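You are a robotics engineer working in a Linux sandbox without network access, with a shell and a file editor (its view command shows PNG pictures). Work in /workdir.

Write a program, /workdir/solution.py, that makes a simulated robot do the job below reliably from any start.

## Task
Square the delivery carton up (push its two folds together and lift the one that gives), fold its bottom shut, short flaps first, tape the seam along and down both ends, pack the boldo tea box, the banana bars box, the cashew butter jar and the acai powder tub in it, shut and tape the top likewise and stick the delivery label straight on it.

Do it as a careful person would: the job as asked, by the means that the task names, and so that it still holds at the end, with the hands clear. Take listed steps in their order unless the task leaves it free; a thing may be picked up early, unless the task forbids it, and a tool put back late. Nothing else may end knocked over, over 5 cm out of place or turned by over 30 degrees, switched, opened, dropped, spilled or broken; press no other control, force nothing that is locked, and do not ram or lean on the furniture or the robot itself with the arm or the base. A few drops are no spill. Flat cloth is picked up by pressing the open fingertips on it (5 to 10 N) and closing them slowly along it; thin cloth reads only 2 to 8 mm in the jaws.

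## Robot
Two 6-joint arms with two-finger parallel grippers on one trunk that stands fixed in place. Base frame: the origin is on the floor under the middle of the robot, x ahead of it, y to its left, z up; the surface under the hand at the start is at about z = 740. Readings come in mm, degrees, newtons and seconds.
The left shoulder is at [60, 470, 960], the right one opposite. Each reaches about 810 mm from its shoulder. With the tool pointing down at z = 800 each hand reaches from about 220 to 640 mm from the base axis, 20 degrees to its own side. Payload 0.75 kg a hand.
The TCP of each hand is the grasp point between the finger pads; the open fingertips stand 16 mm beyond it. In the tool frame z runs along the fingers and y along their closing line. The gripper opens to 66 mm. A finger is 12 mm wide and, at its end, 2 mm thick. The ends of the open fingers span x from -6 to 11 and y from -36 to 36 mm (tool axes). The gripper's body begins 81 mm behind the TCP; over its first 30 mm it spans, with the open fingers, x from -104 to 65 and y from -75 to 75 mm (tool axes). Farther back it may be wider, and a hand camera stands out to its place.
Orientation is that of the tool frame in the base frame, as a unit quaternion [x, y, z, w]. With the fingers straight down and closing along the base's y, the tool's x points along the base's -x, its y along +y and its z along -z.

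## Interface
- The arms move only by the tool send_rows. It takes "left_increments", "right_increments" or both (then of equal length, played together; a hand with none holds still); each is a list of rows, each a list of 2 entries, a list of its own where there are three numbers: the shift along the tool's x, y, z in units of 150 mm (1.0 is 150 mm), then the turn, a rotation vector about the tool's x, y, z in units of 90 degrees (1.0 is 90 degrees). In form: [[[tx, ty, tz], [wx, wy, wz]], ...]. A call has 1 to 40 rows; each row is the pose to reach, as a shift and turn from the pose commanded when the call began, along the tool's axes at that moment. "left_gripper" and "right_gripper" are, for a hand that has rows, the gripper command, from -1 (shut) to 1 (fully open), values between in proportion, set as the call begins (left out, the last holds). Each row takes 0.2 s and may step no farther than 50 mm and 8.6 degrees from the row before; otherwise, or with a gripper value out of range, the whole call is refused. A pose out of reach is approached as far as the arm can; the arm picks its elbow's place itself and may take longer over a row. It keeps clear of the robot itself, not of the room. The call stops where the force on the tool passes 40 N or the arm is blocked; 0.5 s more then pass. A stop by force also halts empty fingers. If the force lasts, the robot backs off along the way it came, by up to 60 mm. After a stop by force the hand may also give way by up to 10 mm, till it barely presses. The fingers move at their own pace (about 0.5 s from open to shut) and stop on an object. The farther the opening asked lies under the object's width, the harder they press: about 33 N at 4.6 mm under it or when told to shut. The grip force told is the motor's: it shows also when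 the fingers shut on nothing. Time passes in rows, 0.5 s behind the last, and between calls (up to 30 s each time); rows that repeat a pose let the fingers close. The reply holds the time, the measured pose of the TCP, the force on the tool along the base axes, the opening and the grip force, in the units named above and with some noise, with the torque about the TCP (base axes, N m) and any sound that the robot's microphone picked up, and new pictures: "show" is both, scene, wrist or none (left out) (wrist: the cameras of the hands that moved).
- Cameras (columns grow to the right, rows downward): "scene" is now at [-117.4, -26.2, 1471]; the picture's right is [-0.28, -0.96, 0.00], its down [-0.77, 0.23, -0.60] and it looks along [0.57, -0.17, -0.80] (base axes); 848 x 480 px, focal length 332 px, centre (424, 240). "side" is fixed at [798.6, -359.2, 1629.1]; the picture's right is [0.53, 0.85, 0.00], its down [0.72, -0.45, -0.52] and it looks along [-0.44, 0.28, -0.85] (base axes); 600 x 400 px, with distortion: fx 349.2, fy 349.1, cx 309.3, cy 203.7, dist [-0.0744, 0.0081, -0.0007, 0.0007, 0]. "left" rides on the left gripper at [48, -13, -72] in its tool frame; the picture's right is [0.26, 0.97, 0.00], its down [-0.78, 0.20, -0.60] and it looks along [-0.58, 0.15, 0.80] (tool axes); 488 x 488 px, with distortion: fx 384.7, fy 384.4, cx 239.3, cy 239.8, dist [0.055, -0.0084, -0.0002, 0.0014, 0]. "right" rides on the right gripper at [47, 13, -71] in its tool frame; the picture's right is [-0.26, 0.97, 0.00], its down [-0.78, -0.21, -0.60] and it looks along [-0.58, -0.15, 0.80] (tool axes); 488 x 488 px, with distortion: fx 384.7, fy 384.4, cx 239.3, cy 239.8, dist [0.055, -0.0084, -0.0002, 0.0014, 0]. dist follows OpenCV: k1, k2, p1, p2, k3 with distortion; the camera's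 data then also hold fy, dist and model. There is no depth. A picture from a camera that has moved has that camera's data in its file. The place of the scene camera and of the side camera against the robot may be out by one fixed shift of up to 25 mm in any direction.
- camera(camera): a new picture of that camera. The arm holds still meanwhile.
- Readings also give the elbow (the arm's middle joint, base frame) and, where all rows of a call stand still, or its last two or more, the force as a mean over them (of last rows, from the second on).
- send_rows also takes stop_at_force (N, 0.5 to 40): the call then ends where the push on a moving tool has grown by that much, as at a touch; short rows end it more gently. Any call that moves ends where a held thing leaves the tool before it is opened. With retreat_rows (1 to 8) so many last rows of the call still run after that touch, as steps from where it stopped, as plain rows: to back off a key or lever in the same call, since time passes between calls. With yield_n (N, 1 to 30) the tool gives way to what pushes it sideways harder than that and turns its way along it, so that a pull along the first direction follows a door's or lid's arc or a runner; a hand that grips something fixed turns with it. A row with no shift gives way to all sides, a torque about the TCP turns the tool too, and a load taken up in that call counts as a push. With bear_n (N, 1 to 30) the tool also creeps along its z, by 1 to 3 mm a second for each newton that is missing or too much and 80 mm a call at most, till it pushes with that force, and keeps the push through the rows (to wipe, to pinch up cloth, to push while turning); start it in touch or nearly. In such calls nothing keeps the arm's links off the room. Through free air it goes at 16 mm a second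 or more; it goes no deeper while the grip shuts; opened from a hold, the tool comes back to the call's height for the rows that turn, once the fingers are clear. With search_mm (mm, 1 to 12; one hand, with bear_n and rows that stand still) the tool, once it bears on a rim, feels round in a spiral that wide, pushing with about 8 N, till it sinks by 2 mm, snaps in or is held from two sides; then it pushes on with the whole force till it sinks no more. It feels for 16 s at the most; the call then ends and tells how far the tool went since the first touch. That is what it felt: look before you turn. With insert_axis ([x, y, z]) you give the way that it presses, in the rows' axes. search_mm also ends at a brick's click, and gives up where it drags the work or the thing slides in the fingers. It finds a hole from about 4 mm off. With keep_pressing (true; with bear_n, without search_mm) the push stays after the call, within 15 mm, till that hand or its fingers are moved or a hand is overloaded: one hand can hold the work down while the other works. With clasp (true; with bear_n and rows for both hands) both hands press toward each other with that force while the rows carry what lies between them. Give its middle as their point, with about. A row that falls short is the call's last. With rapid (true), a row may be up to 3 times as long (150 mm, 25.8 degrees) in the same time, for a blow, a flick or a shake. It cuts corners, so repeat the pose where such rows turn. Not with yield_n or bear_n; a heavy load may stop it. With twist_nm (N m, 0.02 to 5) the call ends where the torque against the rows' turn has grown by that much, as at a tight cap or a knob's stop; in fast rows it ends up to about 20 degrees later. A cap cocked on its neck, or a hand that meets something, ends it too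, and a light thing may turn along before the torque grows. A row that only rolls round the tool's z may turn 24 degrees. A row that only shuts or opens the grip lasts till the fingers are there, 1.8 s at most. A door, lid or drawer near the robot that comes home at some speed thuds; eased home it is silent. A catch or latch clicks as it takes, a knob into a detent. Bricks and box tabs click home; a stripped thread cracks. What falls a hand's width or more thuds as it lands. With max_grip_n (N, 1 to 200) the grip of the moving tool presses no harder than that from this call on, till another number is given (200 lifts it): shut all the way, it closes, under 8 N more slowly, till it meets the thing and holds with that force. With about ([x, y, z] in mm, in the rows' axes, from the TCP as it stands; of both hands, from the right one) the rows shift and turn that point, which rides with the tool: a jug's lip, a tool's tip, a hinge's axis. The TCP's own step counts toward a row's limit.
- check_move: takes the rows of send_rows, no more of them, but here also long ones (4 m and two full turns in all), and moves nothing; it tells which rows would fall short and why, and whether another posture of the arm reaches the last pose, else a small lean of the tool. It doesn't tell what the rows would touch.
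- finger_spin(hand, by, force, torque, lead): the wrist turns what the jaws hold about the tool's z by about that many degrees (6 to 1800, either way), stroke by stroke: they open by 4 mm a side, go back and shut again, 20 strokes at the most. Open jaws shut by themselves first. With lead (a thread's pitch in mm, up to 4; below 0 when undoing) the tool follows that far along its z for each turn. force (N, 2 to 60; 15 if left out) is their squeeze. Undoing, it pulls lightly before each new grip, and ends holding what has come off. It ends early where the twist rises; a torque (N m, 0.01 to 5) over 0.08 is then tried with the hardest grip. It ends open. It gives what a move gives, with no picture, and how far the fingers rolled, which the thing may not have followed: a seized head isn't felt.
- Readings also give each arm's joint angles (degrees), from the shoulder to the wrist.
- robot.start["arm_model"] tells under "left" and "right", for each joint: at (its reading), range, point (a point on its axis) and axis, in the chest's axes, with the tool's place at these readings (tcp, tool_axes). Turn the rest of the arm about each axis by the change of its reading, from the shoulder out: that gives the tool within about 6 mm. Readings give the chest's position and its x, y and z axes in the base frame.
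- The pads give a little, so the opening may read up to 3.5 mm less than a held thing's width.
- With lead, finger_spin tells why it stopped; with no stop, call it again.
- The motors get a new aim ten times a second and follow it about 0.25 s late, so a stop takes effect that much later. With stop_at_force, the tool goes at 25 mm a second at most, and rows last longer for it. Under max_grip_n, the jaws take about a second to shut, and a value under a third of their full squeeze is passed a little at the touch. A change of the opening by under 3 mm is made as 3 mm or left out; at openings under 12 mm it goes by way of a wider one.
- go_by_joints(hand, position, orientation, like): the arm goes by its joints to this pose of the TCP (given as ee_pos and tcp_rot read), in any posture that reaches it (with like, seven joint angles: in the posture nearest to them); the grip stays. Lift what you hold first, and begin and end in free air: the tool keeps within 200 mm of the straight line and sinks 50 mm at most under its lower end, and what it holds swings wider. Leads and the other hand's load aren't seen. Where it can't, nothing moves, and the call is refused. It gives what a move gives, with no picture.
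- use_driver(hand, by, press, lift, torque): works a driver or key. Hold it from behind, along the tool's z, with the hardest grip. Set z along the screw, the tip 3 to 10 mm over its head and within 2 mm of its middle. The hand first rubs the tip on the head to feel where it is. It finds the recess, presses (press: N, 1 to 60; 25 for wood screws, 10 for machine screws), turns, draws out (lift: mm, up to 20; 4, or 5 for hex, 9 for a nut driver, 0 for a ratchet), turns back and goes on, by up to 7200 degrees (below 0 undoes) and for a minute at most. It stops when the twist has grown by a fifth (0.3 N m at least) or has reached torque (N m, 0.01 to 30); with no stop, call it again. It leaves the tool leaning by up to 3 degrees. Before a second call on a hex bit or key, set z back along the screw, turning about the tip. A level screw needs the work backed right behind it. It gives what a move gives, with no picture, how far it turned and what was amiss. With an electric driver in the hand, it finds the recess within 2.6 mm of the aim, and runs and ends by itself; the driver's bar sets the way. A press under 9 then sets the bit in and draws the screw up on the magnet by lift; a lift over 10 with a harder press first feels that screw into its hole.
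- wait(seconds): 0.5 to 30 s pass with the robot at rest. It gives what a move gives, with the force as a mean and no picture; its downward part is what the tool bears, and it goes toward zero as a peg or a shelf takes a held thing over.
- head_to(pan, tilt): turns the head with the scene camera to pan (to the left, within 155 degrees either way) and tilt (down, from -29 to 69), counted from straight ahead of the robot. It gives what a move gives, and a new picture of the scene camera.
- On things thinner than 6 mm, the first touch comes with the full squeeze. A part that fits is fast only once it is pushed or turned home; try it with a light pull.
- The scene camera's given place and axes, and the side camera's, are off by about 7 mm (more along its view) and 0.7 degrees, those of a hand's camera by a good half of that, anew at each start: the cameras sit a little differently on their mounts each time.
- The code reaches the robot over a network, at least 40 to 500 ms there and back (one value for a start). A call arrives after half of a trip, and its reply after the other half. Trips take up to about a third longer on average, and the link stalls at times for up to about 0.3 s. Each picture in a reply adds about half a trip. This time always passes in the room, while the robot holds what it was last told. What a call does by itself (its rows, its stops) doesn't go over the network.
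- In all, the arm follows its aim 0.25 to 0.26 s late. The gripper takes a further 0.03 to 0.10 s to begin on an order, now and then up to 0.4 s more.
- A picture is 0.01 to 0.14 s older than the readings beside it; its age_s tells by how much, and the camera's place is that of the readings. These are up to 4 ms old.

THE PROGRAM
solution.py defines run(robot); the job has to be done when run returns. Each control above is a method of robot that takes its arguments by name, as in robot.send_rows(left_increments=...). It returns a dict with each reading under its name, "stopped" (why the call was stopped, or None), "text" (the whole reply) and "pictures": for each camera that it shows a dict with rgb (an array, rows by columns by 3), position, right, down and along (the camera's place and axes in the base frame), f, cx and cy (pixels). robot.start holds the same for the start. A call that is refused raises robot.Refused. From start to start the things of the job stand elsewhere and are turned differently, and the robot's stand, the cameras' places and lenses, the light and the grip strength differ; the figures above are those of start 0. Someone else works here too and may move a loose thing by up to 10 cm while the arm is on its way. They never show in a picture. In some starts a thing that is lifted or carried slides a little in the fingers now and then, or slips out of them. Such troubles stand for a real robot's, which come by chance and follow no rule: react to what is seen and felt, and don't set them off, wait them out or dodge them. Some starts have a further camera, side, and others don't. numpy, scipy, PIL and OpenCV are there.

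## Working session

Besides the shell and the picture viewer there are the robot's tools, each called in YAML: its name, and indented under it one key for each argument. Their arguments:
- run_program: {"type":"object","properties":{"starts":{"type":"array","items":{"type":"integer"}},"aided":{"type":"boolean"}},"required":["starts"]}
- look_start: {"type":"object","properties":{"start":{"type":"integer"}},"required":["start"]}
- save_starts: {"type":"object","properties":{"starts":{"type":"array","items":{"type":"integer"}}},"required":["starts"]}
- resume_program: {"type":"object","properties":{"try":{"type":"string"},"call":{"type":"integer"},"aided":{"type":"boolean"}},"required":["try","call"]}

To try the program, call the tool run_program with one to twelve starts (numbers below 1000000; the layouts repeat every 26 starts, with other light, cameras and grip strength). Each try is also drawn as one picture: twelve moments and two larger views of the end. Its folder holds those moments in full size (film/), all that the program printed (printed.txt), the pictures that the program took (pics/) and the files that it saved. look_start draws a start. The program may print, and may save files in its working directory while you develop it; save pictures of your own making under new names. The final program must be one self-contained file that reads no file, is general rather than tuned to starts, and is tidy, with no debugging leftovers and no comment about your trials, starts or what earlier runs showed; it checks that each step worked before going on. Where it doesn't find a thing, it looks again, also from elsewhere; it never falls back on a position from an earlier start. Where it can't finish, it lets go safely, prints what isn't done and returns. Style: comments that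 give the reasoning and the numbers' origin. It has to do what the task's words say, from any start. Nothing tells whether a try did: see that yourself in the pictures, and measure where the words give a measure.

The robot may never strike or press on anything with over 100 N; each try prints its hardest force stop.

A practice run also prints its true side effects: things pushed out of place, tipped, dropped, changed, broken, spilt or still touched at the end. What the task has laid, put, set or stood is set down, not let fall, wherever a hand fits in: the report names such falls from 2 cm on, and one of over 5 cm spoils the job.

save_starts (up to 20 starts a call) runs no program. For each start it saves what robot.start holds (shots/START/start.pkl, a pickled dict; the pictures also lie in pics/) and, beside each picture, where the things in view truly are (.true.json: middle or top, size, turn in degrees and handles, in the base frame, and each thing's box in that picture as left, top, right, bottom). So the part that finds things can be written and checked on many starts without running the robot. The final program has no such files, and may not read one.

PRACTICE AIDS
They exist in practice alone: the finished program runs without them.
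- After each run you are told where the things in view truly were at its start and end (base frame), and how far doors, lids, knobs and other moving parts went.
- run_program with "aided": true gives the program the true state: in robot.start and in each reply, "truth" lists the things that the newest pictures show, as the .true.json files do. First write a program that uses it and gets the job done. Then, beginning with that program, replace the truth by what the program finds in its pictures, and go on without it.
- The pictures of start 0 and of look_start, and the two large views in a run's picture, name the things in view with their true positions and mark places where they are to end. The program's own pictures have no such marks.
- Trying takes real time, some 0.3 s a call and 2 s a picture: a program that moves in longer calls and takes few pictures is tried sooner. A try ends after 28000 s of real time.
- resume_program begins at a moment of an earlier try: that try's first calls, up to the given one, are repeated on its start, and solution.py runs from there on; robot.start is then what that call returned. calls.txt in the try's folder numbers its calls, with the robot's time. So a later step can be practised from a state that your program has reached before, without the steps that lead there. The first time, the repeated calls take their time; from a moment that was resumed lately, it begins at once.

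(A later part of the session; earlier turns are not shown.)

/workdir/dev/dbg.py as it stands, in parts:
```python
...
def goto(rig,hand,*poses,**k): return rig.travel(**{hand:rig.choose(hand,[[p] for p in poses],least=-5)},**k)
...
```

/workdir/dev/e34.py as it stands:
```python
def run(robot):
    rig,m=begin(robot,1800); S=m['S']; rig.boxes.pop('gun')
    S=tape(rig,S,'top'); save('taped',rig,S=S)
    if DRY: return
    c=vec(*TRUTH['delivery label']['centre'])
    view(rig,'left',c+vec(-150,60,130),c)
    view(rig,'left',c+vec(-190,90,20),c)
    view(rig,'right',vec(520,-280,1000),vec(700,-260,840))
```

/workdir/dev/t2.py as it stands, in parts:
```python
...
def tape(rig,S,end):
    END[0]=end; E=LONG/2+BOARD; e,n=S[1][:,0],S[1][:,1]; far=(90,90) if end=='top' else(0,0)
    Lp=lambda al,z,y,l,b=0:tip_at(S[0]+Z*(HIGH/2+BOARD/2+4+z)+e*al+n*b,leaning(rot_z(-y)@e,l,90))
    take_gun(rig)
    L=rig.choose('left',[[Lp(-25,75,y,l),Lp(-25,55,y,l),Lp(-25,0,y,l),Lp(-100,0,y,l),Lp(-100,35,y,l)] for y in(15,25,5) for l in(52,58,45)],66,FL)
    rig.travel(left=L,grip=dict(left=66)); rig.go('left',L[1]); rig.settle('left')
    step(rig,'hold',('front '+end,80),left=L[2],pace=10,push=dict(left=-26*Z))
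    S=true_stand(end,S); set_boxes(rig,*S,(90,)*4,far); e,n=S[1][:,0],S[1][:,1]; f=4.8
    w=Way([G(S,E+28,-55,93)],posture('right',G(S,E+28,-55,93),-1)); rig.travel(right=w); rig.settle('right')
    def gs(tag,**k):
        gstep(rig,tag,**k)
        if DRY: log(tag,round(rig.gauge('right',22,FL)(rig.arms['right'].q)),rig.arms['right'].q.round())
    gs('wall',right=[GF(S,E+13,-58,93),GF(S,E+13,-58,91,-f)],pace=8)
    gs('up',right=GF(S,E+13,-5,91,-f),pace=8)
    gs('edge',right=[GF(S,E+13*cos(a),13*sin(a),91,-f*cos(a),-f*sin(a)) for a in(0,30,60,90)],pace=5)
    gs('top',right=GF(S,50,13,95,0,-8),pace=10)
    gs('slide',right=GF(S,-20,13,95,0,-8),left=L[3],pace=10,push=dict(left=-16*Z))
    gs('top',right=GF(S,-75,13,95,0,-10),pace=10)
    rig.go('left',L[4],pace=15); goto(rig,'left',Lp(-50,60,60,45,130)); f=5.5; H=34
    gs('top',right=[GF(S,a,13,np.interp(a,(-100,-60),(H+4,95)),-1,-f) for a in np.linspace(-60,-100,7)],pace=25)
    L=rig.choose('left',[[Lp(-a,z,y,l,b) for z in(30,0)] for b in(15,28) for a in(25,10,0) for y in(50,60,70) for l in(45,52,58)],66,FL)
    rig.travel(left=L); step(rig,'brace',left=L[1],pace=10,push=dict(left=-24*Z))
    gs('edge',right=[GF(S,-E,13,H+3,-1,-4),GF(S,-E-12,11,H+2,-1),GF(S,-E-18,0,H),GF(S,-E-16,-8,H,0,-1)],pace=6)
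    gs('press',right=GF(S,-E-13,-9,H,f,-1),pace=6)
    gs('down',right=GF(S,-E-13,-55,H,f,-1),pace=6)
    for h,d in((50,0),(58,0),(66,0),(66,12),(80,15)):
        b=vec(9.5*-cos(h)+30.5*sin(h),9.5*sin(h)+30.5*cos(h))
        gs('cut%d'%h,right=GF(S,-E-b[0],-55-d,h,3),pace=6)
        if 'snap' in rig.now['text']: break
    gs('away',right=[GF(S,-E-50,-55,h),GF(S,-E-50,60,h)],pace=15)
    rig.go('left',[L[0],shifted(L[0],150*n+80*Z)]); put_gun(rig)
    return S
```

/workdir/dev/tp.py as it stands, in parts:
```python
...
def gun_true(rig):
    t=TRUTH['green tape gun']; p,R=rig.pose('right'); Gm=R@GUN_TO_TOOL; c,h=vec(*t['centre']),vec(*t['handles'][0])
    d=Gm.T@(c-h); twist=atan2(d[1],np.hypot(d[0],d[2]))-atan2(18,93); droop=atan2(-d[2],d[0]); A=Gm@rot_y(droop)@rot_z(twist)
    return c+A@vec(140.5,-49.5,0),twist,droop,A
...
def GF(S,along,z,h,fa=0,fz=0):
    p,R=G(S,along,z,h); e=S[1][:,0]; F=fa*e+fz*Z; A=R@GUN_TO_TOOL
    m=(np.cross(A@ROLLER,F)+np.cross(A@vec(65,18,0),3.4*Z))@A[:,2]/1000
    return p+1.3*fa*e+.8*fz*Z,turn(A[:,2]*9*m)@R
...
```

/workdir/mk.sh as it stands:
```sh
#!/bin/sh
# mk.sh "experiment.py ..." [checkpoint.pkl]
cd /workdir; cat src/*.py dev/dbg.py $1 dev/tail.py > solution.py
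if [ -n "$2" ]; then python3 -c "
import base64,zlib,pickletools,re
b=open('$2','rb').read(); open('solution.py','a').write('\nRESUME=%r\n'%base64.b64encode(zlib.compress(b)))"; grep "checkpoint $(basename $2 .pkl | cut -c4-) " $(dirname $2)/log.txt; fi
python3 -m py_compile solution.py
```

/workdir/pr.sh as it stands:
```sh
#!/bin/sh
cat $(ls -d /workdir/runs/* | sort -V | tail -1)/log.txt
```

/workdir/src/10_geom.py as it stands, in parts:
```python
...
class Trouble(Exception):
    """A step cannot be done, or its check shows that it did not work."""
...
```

resume_program:
  try: "067_start0"
  call: 233
  aided: true

```text
start 0: the program ran to its end; ended at 581 s after 34 calls; force stops 0; side effects: ord carton front top is still touched; ord gun is still touched; picture: runs/068_start0/film.png
truly, at the start (base frame, mm): boldo tea box middle [259.0, 185.0, 770.0], turned 67.0 degrees; delivery carton inside top [339.0, -188.0, 818.0], turned -92.0 degrees; banana bars box middle [415.0, 50.0, 761.0], turned -15.0 degrees; cashew butter jar middle [389.0, 217.0, 773.0], turned 52.0 degrees; acai powder tub middle [558.0, -55.0, 777.0], turned 93.0 degrees; delivery label middle [535.0, 95.0, 815.0], turned -87.0 degrees; label feeder middle [561.0, 96.0, 777.0], turned -87.0 degrees; delivery carton back wall middle [379.0, -339.0, 751.0], turned to 178.0 degrees (shut 90.0, open 0.0); delivery carton back top flap middle [467.0, -342.0, 751.0], turned to 0.0 degrees (shut 90.0, open 0.0); delivery carton back bottom flap middle [290.0, -336.0, 751.0], turned to 0.0 degrees (shut 90.0, open 0.0); delivery carton left bottom flap middle [300.0, -152.0, 748.0], turned to 0.0 degrees (shut 90.0, open 0.0); delivery carton left wall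 middle [385.0, -154.0, 748.0], turned to 2.0 degrees (shut 90.0, open 0.0); delivery carton front top flap middle [472.0, -193.0, 742.0], turned to 0.0 degrees (shut 90.0, open 0.0); delivery carton front bottom flap middle [295.0, -187.0, 742.0], turned to 0.0 degrees (shut 90.0, open 0.0); delivery carton left top flap middle [470.0, -157.0, 748.0], turned to 0.0 degrees (shut 90.0, open 0.0); leaflet middle [736.0, -259.0, 873.0], turned -87.0 degrees
truly, at the end (base frame, mm): delivery carton middle [424.0, -59.0, 792.0], turned -31.0 degrees; boldo tea box middle [334.0, -73.0, 777.0], turned 53.0 degrees; delivery carton inside top [384.0, -125.0, 748.0], turned -31.0 degrees; banana bars box middle [429.0, 297.0, 761.0], turned -15.0 degrees; cashew butter jar middle [389.0, 217.0, 773.0], turned 52.0 degrees; acai powder tub middle [395.0, -98.0, 781.0], turned 129.0 degrees; delivery label middle [535.0, 95.0, 815.0], turned -87.0 degrees; delivery carton front top flap middle [404.0, -92.0, 843.0], turned to 89.6 degrees (shut 90.0, open 0.0); delivery carton right top flap middle [447.0, -162.0, 839.0], turned to 89.9 degrees (shut 90.0, open 0.0); green tape gun middle [309.0, -90.0, 974.0], turned -21.0 degrees; delivery carton right wall middle [480.0, -182.0, 792.0], turned to 90.1 degrees (shut 90.0, open 0.0); delivery carton back top flap middle [364.0, -158.0, 843.0], turned to 90.2 degrees (shut 90.0, open 0.0); delivery carton right bottom flap middle [447.0, -162.0, 745.0], turned to 89.7 degrees (shut 90.0, open 0.0); delivery carton front bottom flap middle [404.0, -92.0, 742.0], turned to 90.0 degrees (shut 90.0, open 0.0); delivery carton left top flap middle [321.0, -87.0, 839.0], turned to 89.9 degrees (shut 90.0, open 0.0); delivery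 carton back wall middle [344.0, -190.0, 792.0], turned to 89.9 degrees (shut 90.0, open 0.0)
truly, parts that move: delivery carton back wall turns from 90 (shut) to 0 (open) degrees: 178 at the start, 89.8 to 178 on the way, 89.9 at the end; delivery carton back top flap turns from 90 (shut) to 0 (open) degrees: 0 at the start, 0 to 90.3 on the way, 90.2 at the end; delivery carton back bottom flap turns from 90 (shut) to 0 (open) degrees: 0 at the start, 0 to 90.2 on the way, 90 at the end; delivery carton left bottom flap turns from 90 (shut) to 0 (open) degrees: 0 at the start, 0 to 89.9 on the way, 89.7 at the end; delivery carton left wall turns from 90 (shut) to 0 (open) degrees: 2 at the start, 2 to 90.2 on the way, 90.1 at the end; delivery carton front top flap turns from 90 (shut) to 0 (open) degrees: 0 at the start, -0.7 to 90.4 on the way, 89.6 at the end; delivery carton front bottom flap turns from 90 (shut) to 0 (open) degrees: 0 at the start, 0 to 90.2 on the way, 90 at the end; delivery carton left top flap turns from 90 (shut) to 0 (open) degrees: 0 at the start, 0 to 108.7 on the way, 89.9 at the end
```

```bash
cd /workdir && ./pr.sh | sed 's/ C\[.*W=/ W=/; s/ B:[^ ]*//' | cut -c1-190
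```

```text
  hold L #242 t530 miss [-3,3,-4] F [-3,4,21] o 64.9
  TRUE  W=90 T:l90,r90,f88,b90 
  ! 247 send_rows ['heard: rip'] None
wall #247 aim [97,0,-52] hand [121,-3,-53] true [126,6,-49] tw 1 dr 4 F [14,7,-13] Mz -0.75 o 21.9 | C [436,-160,845] [0,0,-27] Lmiss [-4,1,-4] flaps [88,90]
  ! 248 send_rows ['heard: rip'] None
up #248 aim [97,0,1] hand [119,-5,0] true [122,3,4] tw 0 dr 4 F [4,0,-8] Mz -0.50 o 21.9 | C [436,-160,845] [0,0,-27] Lmiss [-4,1,-4] flaps [88,90]
edge #249 aim [120,0,8] hand [118,-1,7] true [123,8,11] tw 1 dr 4 F [13,7,-10] Mz 0.07 o 21.9 | C [436,-160,845] [0,0,-27] Lmiss [-4,1,-4] flaps [88,90]
  ! 250 send_rows ['heard: rip'] None
top #250 aim [62,0,4] hand [66,1,11] true [70,9,15] tw 1 dr 3 F [9,7,-5] Mz 0.10 o 21.9 | C [436,-160,845] [0,0,-27] Lmiss [-4,1,-4] flaps [89,90]
slide #251 aim [55,-4,4] hand [57,-2,11] true [61,7,14] tw 1 dr 4 F [8,8,-4] Mz 0.15 o 21.8 | C [384,-124,845] [0,0,-31] Lmiss [4,12,-3] flaps [89,90]
  ! 252 send_rows ['heard: rip'] None
top #252 aim [3,-7,2] hand [5,-4,11] true [7,4,15] tw 0 dr 3 F [6,6,-2] Mz 0.19 o 21.8 | C [384,-124,845] [0,0,-31] Lmiss [4,12,-3] flaps [89,90]
  ! 257 send_rows ['heard: rip, rip'] None
top #257 aim [-52,-10,-3] hand [-42,-8,10] true [-40,1,14] tw 1 dr 3 F [2,-2,7] Mz -0.75 o 21.8 | C [384,-124,845] [0,0,-31] Lmiss [1,1,1] flaps [89,90]
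  brace L #259 t566 miss [-1,1,-3] F [4,-2,17] o 66.0
  TRUE  in[384, -125, 748] y-31 W=90 T:l89,r89,f89,b90 
  ! 260 send_rows ['heard: rip'] None
edge #260 aim [-64,-11,-7] hand [-61,-7,8] true [-57,-1,14] tw 2 dr 3 F [-1,-4,7] Mz -0.66 o 21.9 | C [384,-124,845] [0,0,-31] Lmiss [-1,1,-3] flaps [89,90]
  ! 261 send_rows ['heard: rip'] None
press #261 aim [-41,-10,8] hand [-42,-9,8] true [-39,-2,14] tw 2 dr 3 F [-1,2,2] Mz 0.11 o 21.9 | C [384,-124,845] [0,0,-31] Lmiss [-1,1,-3] flaps [89,90]
  ! 262 send_rows ['heard: rip'] None
down #262 aim [-41,-10,-38] hand [-34,-4,-15] true [-22,0,13] tw 9 dr 2 F [0,-5,8] Mz -1.04 o 23.8 | C [384,-124,845] [0,0,-31] Lmiss [-1,1,-4] flaps [89,90]
  ! 263 send_rows ['heard: rip'] None
cut50 #263 aim [-47,-10,-44] hand [-36,-1,-15] true [-14,-1,13] tw 11 dr 0 F [-2,5,-2] Mz -1.17 o 24.2 | C [384,-124,845] [0,0,-31] Lmiss [0,2,-3] flaps [89,90]
cut58 #264 aim [-49,-10,-46] hand [-39,1,-16] true [-10,0,13] tw 12 dr -0 F [-5,4,3] Mz -1.11 o 24.6 | C [384,-124,845] [0,0,-31] Lmiss [1,5,-4] flaps [89,90]
cut66 #265 aim [-51,-10,-49] hand [-38,2,-16] true [-5,0,13] tw 13 dr -1 F [-6,-7,9] Mz -1.39 o 25.0 | C [384,-124,845] [0,0,-31] Lmiss [3,9,-4] flaps [89,90]
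  ! 266 send_rows ['heard: rip'] None
cut66 #266 aim [-51,-10,-61] hand [-38,7,-27] true [6,12,12] tw 18 dr 2 F [-3,-7,22] Mz -1.91 o 26.9 | C [384,-124,845] [0,0,-31] Lmiss [9,21,-4] flaps [90,90]
  ! 267 send_rows ['stops so far: 1', 'stopped in row 4 (right hand): the arm was blocked; the commanded pose is now the measured one'] stopped in row 4 (right hand): the arm was blocked; th
<run_path>.Trouble: a move was stopped: stopped in row 4 (right hand): the arm was blocked; the commanded pose is now the measured one
  File "solution.py", line 809, in gs
  File "solution.py", line 781, in gstep
  File "solution.py", line 347, in move
  File "solution.py", line 309, in play
  File "solution.py", line 279, in lose_track

END calls 267 real 425
```

```bash
cd /workdir && python3 - <<'E'
s=open('dev/t2.py').read()
s=s.replace(",Lp(-100,0,y,l),Lp(-100,35,y,l)]","]")
a=s.index("    gs('top',right=GF(S,50"); b=s.index(" f=5.5; H=34")
s=s[:a]+"""    gs('top',right=[GF(S,95,13,95,0,-10),GF(S,50,13,97,0,-14)],pace=10)
    gs('Lup',left=L[1],pace=15); goto(rig,'left',Lp(-50,60,60,45,130))
    gs('top',right=GF(S,-70,13,99,0,-14),pace=12);"""+s[b:]
s=s.replace("np.interp(a,(-100,-60),(H+4,95)),-1,-f) for a in np.linspace(-60,-100,7)","np.interp(a,(-100,-70),(H+4,95)),-1,-f) for a in np.linspace(-70,-100,7)")
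s=s.replace("    gs('down',","    if not DRY and gun_true(rig)[0][2]>S[0][2]+58: raise Trouble('on top')\n    gs('down',")
open('dev/t2.py','w').write(s)
E
./mk.sh "dev/fl.py dev/tp.py dev/t2.py dev/e34.py" runs/067_start0/ck_shut.pkl; ./dry.py | tail -3 | cut -c1-120
```

```text
== checkpoint shut call 233 t 507.7 real 177
== checkpoint taped call 273 t 89.39999999999999 real 1
END calls 273 real 1
```

resume_program:
  try: "067_start0"
  call: 233
  aided: true

```text
start 0: the program ran to its end; ended at 572 s after 32 calls; force stops 0; side effects: ord carton back top is still touched; ord gun is still touched; picture: runs/069_start0/film.png
truly, at the start (base frame, mm): boldo tea box middle [259.0, 185.0, 770.0], turned 67.0 degrees; delivery carton inside top [339.0, -188.0, 818.0], turned -92.0 degrees; banana bars box middle [415.0, 50.0, 761.0], turned -15.0 degrees; cashew butter jar middle [389.0, 217.0, 773.0], turned 52.0 degrees; acai powder tub middle [558.0, -55.0, 777.0], turned 93.0 degrees; delivery label middle [535.0, 95.0, 815.0], turned -87.0 degrees; label feeder middle [561.0, 96.0, 777.0], turned -87.0 degrees; delivery carton back wall middle [379.0, -339.0, 751.0], turned to 178.0 degrees (shut 90.0, open 0.0); delivery carton back top flap middle [467.0, -342.0, 751.0], turned to 0.0 degrees (shut 90.0, open 0.0); delivery carton back bottom flap middle [290.0, -336.0, 751.0], turned to 0.0 degrees (shut 90.0, open 0.0); delivery carton left bottom flap middle [300.0, -152.0, 748.0], turned to 0.0 degrees (shut 90.0, open 0.0); delivery carton left wall middle [385.0, -154.0, 748.0], turned to 2.0 degrees (shut 90.0, open 0.0); delivery carton front top flap middle [472.0, -193.0, 742.0], turned to 0.0 degrees (shut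 90.0, open 0.0); delivery carton front bottom flap middle [295.0, -187.0, 742.0], turned to 0.0 degrees (shut 90.0, open 0.0); delivery carton left top flap middle [470.0, -157.0, 748.0], turned to 0.0 degrees (shut 90.0, open 0.0); leaflet middle [736.0, -259.0, 873.0], turned -87.0 degrees
truly, at the end (base frame, mm): delivery carton middle [340.0, 1.0, 793.0], turned -24.0 degrees; boldo tea box middle [253.0, -24.0, 779.0], turned 60.0 degrees; banana bars box middle [429.0, 297.0, 761.0], turned -15.0 degrees; cashew butter jar middle [389.0, 217.0, 773.0], turned 52.0 degrees; acai powder tub middle [316.0, -41.0, 782.0], turned 136.0 degrees; delivery label middle [535.0, 95.0, 815.0], turned -87.0 degrees; delivery carton right top flap middle [376.0, -100.0, 839.0], turned to 90.0 degrees (shut 90.0, open 0.0); delivery carton right wall middle [410.0, -115.0, 792.0], turned to 90.1 degrees (shut 90.0, open 0.0); green tape gun middle [251.0, -64.0, 964.0], turned -24.0 degrees; delivery carton left top flap middle [241.0, -39.0, 841.0], turned to 90.0 degrees (shut 90.0, open 0.0); delivery carton front top flap middle [325.0, -34.0, 844.0], turned to 89.8 degrees (shut 90.0, open 0.0); delivery carton back top flap middle [293.0, -105.0, 844.0], turned to 90.3 degrees (shut 90.0, open 0.0); delivery carton back wall middle [276.0, -139.0, 793.0], turned to 89.9 degrees (shut 90.0, open 0.0); delivery carton left wall middle [206.0, -23.0, 794.0], turned to 90.1 degrees (shut 90.0, open 0.0); label feeder middle [561.0, 96.0, 777.0], turned -87.0 degrees; leaflet middle [736.0, -259.0, 873.0], turned -87.0 degrees
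truly, parts that move: delivery carton back wall turns from 90 (shut) to 0 (open) degrees: 178 at the start, 89.8 to 178 on the way, 89.9 at the end; delivery carton back top flap turns from 90 (shut) to 0 (open) degrees: 0 at the start, 0 to 90.3 on the way, 90.3 at the end; delivery carton back bottom flap turns from 90 (shut) to 0 (open) degrees: 0 at the start, 0 to 0 on the way, 0 at the end; delivery carton left bottom flap turns from 90 (shut) to 0 (open) degrees: 0 at the start, 0 to 0 on the way, 0 at the end; delivery carton left wall turns from 90 (shut) to 0 (open) degrees: 2 at the start, 2 to 90.2 on the way, 90.1 at the end; delivery carton front top flap turns from 90 (shut) to 0 (open) degrees: 0 at the start, 0 to 89.9 on the way, 89.8 at the end; delivery carton front bottom flap turns from 90 (shut) to 0 (open) degrees: 0 at the start, 0 to 0 on the way, 0 at the end; delivery carton left top flap turns from 90 (shut) to 0 (open) degrees: 0 at the start, 0 to 90 on the way, 90 at the end
```

```bash
cd /workdir && ./pr.sh | sed 's/ C\[.*W=/ W=/; s/ B:[^ ]*//' | cut -c1-190
```

```text
  hold L #246 t534 miss [-1,1,-3] F [-1,0,18] o 66.0
  TRUE  W=90 T:l90,r90,f88,b90 
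  ! 252 send_rows ['heard: rip'] None
wall #252 aim [97,0,-52] hand [122,-2,-50] true [124,7,-47] tw 0 dr 4 F [14,7,-12] Mz -0.75 o 21.9 | C [434,-157,845] [0,0,-27] Lmiss [-1,1,-4] flaps [89,90]
  ! 253 send_rows ['heard: rip'] None
up #253 aim [97,0,1] hand [113,-3,6] true [117,4,8] tw 1 dr 4 F [3,0,-8] Mz -0.26 o 21.8 | C [434,-157,845] [0,0,-27] Lmiss [-1,1,-4] flaps [89,90]
edge #254 aim [120,0,8] hand [120,-1,9] true [124,7,11] tw 1 dr 4 F [11,7,-8] Mz 0.08 o 21.8 | C [434,-157,845] [0,0,-27] Lmiss [-1,1,-4] flaps [90,90]
  ! 255 send_rows ['heard: rip'] None
top #255 aim [73,0,-3] hand [108,-5,7] true [117,2,9] tw 2 dr 4 F [14,7,-3] Mz -0.83 o 22.0 | C [434,-157,845] [0,0,-27] Lmiss [-1,1,-4] flaps [90,90]
Lup #256 aim [100,-4,-3] hand [110,-3,6] true [118,5,8] tw 2 dr 4 F [9,6,-3] Mz -0.18 o 22.0 | C [412,-141,845] [0,0,-27] Lmiss [-1,0,2] flaps [90,90]
top #260 aim [104,-14,-5] hand [118,-17,-7] true [125,-8,-5] tw 2 dr 4 F [9,7,-11] Mz -0.31 o 21.9 | C [308,-76,845] [0,0,-27] Lmiss [-2,1,-1] flaps [90,90]
  ! 261 send_rows ['heard: snap, rip'] None
top #261 aim [36,-22,-3] hand [46,-20,10] true [51,-13,14] tw 1 dr 3 F [1,1,7] Mz -0.68 o 21.9 | C [308,-69,845] [0,0,-24] Lmiss [-2,1,-1] flaps [90,90]
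  brace L #263 t567 miss [-5,3,-7] F [-8,12,21] o 66.0
  TRUE  W=90 T:l90,r90,f89,b90 
  ! 264 send_rows ['heard: rip'] None
edge #264 aim [23,-22,-8] hand [28,-18,7] true [33,-11,12] tw 1 dr 3 F [-2,-3,6] Mz -0.65 o 21.9 | C [308,-69,846] [0,1,-24] Lmiss [-5,1,-7] flaps [90,90]
  ! 265 send_rows ['heard: rip'] None
press #265 aim [46,-23,8] hand [45,-23,8] true [50,-16,13] tw 2 dr 3 F [-1,1,2] Mz 0.14 o 21.9 | C [309,-70,846] [0,1,-24] Lmiss [-4,1,-7] flaps [90,90]
<run_path>.Trouble: on top
  File "solution.py", line 842, in run
  File "solution.py", line 833, in run
  File "solution.py", line 822, in tape

END calls 265 real 218
```

```bash
cd /workdir && ls -la . src dev && ls runs | tail -5
```

```text
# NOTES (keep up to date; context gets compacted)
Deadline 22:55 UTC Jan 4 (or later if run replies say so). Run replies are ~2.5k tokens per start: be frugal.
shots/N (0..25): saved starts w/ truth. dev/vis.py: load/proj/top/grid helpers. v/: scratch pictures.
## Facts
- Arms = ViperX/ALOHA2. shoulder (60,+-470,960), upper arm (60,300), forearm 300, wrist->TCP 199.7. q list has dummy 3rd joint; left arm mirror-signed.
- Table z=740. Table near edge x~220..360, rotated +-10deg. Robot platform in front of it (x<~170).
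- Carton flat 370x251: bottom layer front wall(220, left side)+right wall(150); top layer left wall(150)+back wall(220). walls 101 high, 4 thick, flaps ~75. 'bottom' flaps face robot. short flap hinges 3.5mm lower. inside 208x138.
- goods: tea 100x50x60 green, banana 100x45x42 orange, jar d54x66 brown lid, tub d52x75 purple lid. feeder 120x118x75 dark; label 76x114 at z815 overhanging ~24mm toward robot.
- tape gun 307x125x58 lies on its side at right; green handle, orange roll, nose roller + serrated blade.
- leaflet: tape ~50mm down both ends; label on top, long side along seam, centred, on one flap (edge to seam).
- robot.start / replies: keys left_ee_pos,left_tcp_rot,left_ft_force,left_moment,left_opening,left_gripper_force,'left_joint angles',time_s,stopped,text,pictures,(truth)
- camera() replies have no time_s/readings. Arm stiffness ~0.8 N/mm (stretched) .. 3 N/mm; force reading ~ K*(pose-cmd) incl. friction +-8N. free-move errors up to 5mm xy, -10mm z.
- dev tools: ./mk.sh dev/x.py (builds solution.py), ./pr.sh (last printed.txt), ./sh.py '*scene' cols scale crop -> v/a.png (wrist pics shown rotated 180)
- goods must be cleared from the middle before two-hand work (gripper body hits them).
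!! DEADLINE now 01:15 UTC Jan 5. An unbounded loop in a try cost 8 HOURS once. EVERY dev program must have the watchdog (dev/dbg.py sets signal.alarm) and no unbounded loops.
.:
total 124
drwxr-xr-x 11 agent agent  4096 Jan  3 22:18 .
drwxr-xr-x 22 root  root   4096 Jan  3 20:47 ..
drwxr-xr-x  2 agent agent  4096 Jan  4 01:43 __pycache__
drwxr-xr-x  2 agent agent  4096 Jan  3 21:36 data
drwxr-xr-x  2 agent agent  4096 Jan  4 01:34 dev
-rwxr-xr-x  1 agent agent  1487 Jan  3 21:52 dry.py
-rwxr-xr-x  1 agent agent   409 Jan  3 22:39 mk.sh
drwxr-xr-x  2 agent agent  4096 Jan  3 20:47 pics
-rwxr-xr-x  1 agent agent    67 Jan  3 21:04 pr.sh
drwxr-xr-x 69 agent agent  4096 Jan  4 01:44 runs
-rwxr-xr-x  1 agent agent   982 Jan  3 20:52 sh.py
drwxr-xr-x 28 agent agent  4096 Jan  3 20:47 shots
-rw-r--r--  1 agent agent 47038 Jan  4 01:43 solution.py
drwxr-xr-x  2 agent agent  4096 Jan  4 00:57 src
drwxr-xr-x  3 agent agent  4096 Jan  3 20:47 start0
drwxr-xr-x  2 agent agent  4096 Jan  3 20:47 v

dev:
total 260
drwxr-xr-x  2 agent agent 4096 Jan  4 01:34 .
drwxr-xr-x 11 agent agent 4096 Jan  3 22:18 ..
-rw-r--r--  1 agent agent 2455 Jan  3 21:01 ba.py
-rw-r--r--  1 agent agent 2037 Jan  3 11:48 base.py
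-rw-r--r--  1 agent agent  645 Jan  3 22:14 clasp.py
-rw-r--r--  1 agent agent 6445 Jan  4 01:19 dbg.py
-rw-r--r--  1 agent agent  984 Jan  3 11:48 e1.py
-rw-r--r--  1 agent agent 1400 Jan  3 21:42 e10.py
-rw-r--r--  1 agent agent  505 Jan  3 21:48 e11.py
-rw-r--r--  1 agent agent 2463 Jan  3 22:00 e12.py
-rw-r--r--  1 agent agent 2237 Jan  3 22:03 e13.py
-rw-r--r--  1 agent agent 3496 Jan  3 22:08 e14.py
-rw-r--r--  1 agent agent 1976 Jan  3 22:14 e15.py
-rw-r--r--  1 agent agent 1849 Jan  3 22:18 e16.py
-rw-r--r--  1 agent agent 1302 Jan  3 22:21 e17.py
-rw-r--r--  1 agent agent 1611 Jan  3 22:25 e18.py
-rw-r--r--  1 agent agent 3968 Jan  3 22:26 e19.py
-rw-r--r--  1 agent agent 1263 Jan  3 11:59 e2.py
-rw-r--r--  1 agent agent 3541 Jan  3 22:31 e20.py
-rw-r--r--  1 agent agent 1327 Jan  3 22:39 e21.py
-rw-r--r--  1 agent agent  596 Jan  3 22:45 e22.py
-rw-r--r--  1 agent agent 1799 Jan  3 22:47 e23.py
-rw-r--r--  1 agent agent 1212 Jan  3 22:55 e24.py
-rw-r--r--  1 agent agent   92 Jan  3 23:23 e25.py
-rw-r--r--  1 agent agent  863 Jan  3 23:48 e26.py
-rw-r--r--  1 agent agent 1357 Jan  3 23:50 e27.py
-rw-r--r--  1 agent agent 1346 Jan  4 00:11 e28.py
-rw-r--r--  1 agent agent  866 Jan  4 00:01 e29.py
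-rw-r--r--  1 agent agent 1733 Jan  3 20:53 e3.py
-rw-r--r--  1 agent agent 1832 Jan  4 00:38 e30.py
-rw-r--r--  1 agent agent  820 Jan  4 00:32 e31.py
-rw-r--r--  1 agent agent 1096 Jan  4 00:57 e32.py
-rw-r--r--  1 agent agent  193 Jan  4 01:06 e33.py
-rw-r--r--  1 agent agent  330 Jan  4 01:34 e34.py
-rw-r--r--  1 agent agent 1452 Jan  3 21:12 e4.py
-rw-r--r--  1 agent agent 1352 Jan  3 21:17 e5.py
-rw-r--r--  1 agent agent 1568 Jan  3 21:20 e6.py
-rw-r--r--  1 agent agent 1578 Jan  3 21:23 e7.py
-rw-r--r--  1 agent agent 1464 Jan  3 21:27 e8.py
-rw-r--r--  1 agent agent  478 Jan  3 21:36 e9.py
-rw-r--r--  1 agent agent  399 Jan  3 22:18 ed.py
-rw-r--r--  1 agent agent 4700 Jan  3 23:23 f2.py
-rw-r--r--  1 agent agent 3989 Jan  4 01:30 f3.py
-rw-r--r--  1 agent agent 1638 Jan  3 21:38 fit.py
-rw-r--r--  1 agent agent  844 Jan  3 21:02 fit2.py
-rw-r--r--  1 agent agent  637 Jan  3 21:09 fit3.py
-rw-r--r--  1 agent agent 4777 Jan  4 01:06 fl.py
-rw-r--r--  1 agent agent 1237 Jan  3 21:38 gunplan.py
-rw-r--r--  1 agent agent  808 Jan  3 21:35 hand.py
-rw-r--r--  1 agent agent 2080 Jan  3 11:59 kin.py
-rw-r--r--  1 agent agent 1165 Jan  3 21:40 lay.py
-rw-r--r--  1 agent agent 4117 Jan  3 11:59 lib0.py
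-rw-r--r--  1 agent agent 3634 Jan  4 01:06 pk.py
-rw-r--r--  1 agent agent 1159 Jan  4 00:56 pk0.py
-rw-r--r--  1 agent agent 1617 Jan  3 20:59 sfm.py
-rw-r--r--  1 agent agent 1511 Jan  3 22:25 sq.py
-rw-r--r--  1 agent agent  979 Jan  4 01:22 stiff.py
-rw-r--r--  1 agent agent 2311 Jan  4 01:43 t2.py
-rw-r--r--  1 agent agent  260 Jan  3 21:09 tail.py
-rw-r--r--  1 agent agent 2597 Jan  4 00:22 tp.py
-rw-r--r--  1 agent agent 1107 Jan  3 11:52 vis.py

src:
total 48
drwxr-xr-x  2 agent agent 4096 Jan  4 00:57 .
drwxr-xr-x 11 agent agent 4096 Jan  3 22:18 ..
-rw-r--r--  1 agent agent 5075 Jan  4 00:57 10_geom.py
-rw-r--r--  1 agent agent 9840 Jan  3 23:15 20_rig.py
-rw-r--r--  1 agent agent 8938 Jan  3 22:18 25_room.py
-rw-r--r--  1 agent agent 1145 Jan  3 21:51 40_carton.py
-rw-r--r--  1 agent agent 1192 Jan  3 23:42 50_gun.py
065_start0
066_start0
067_start0
068_start0
069_start0
```

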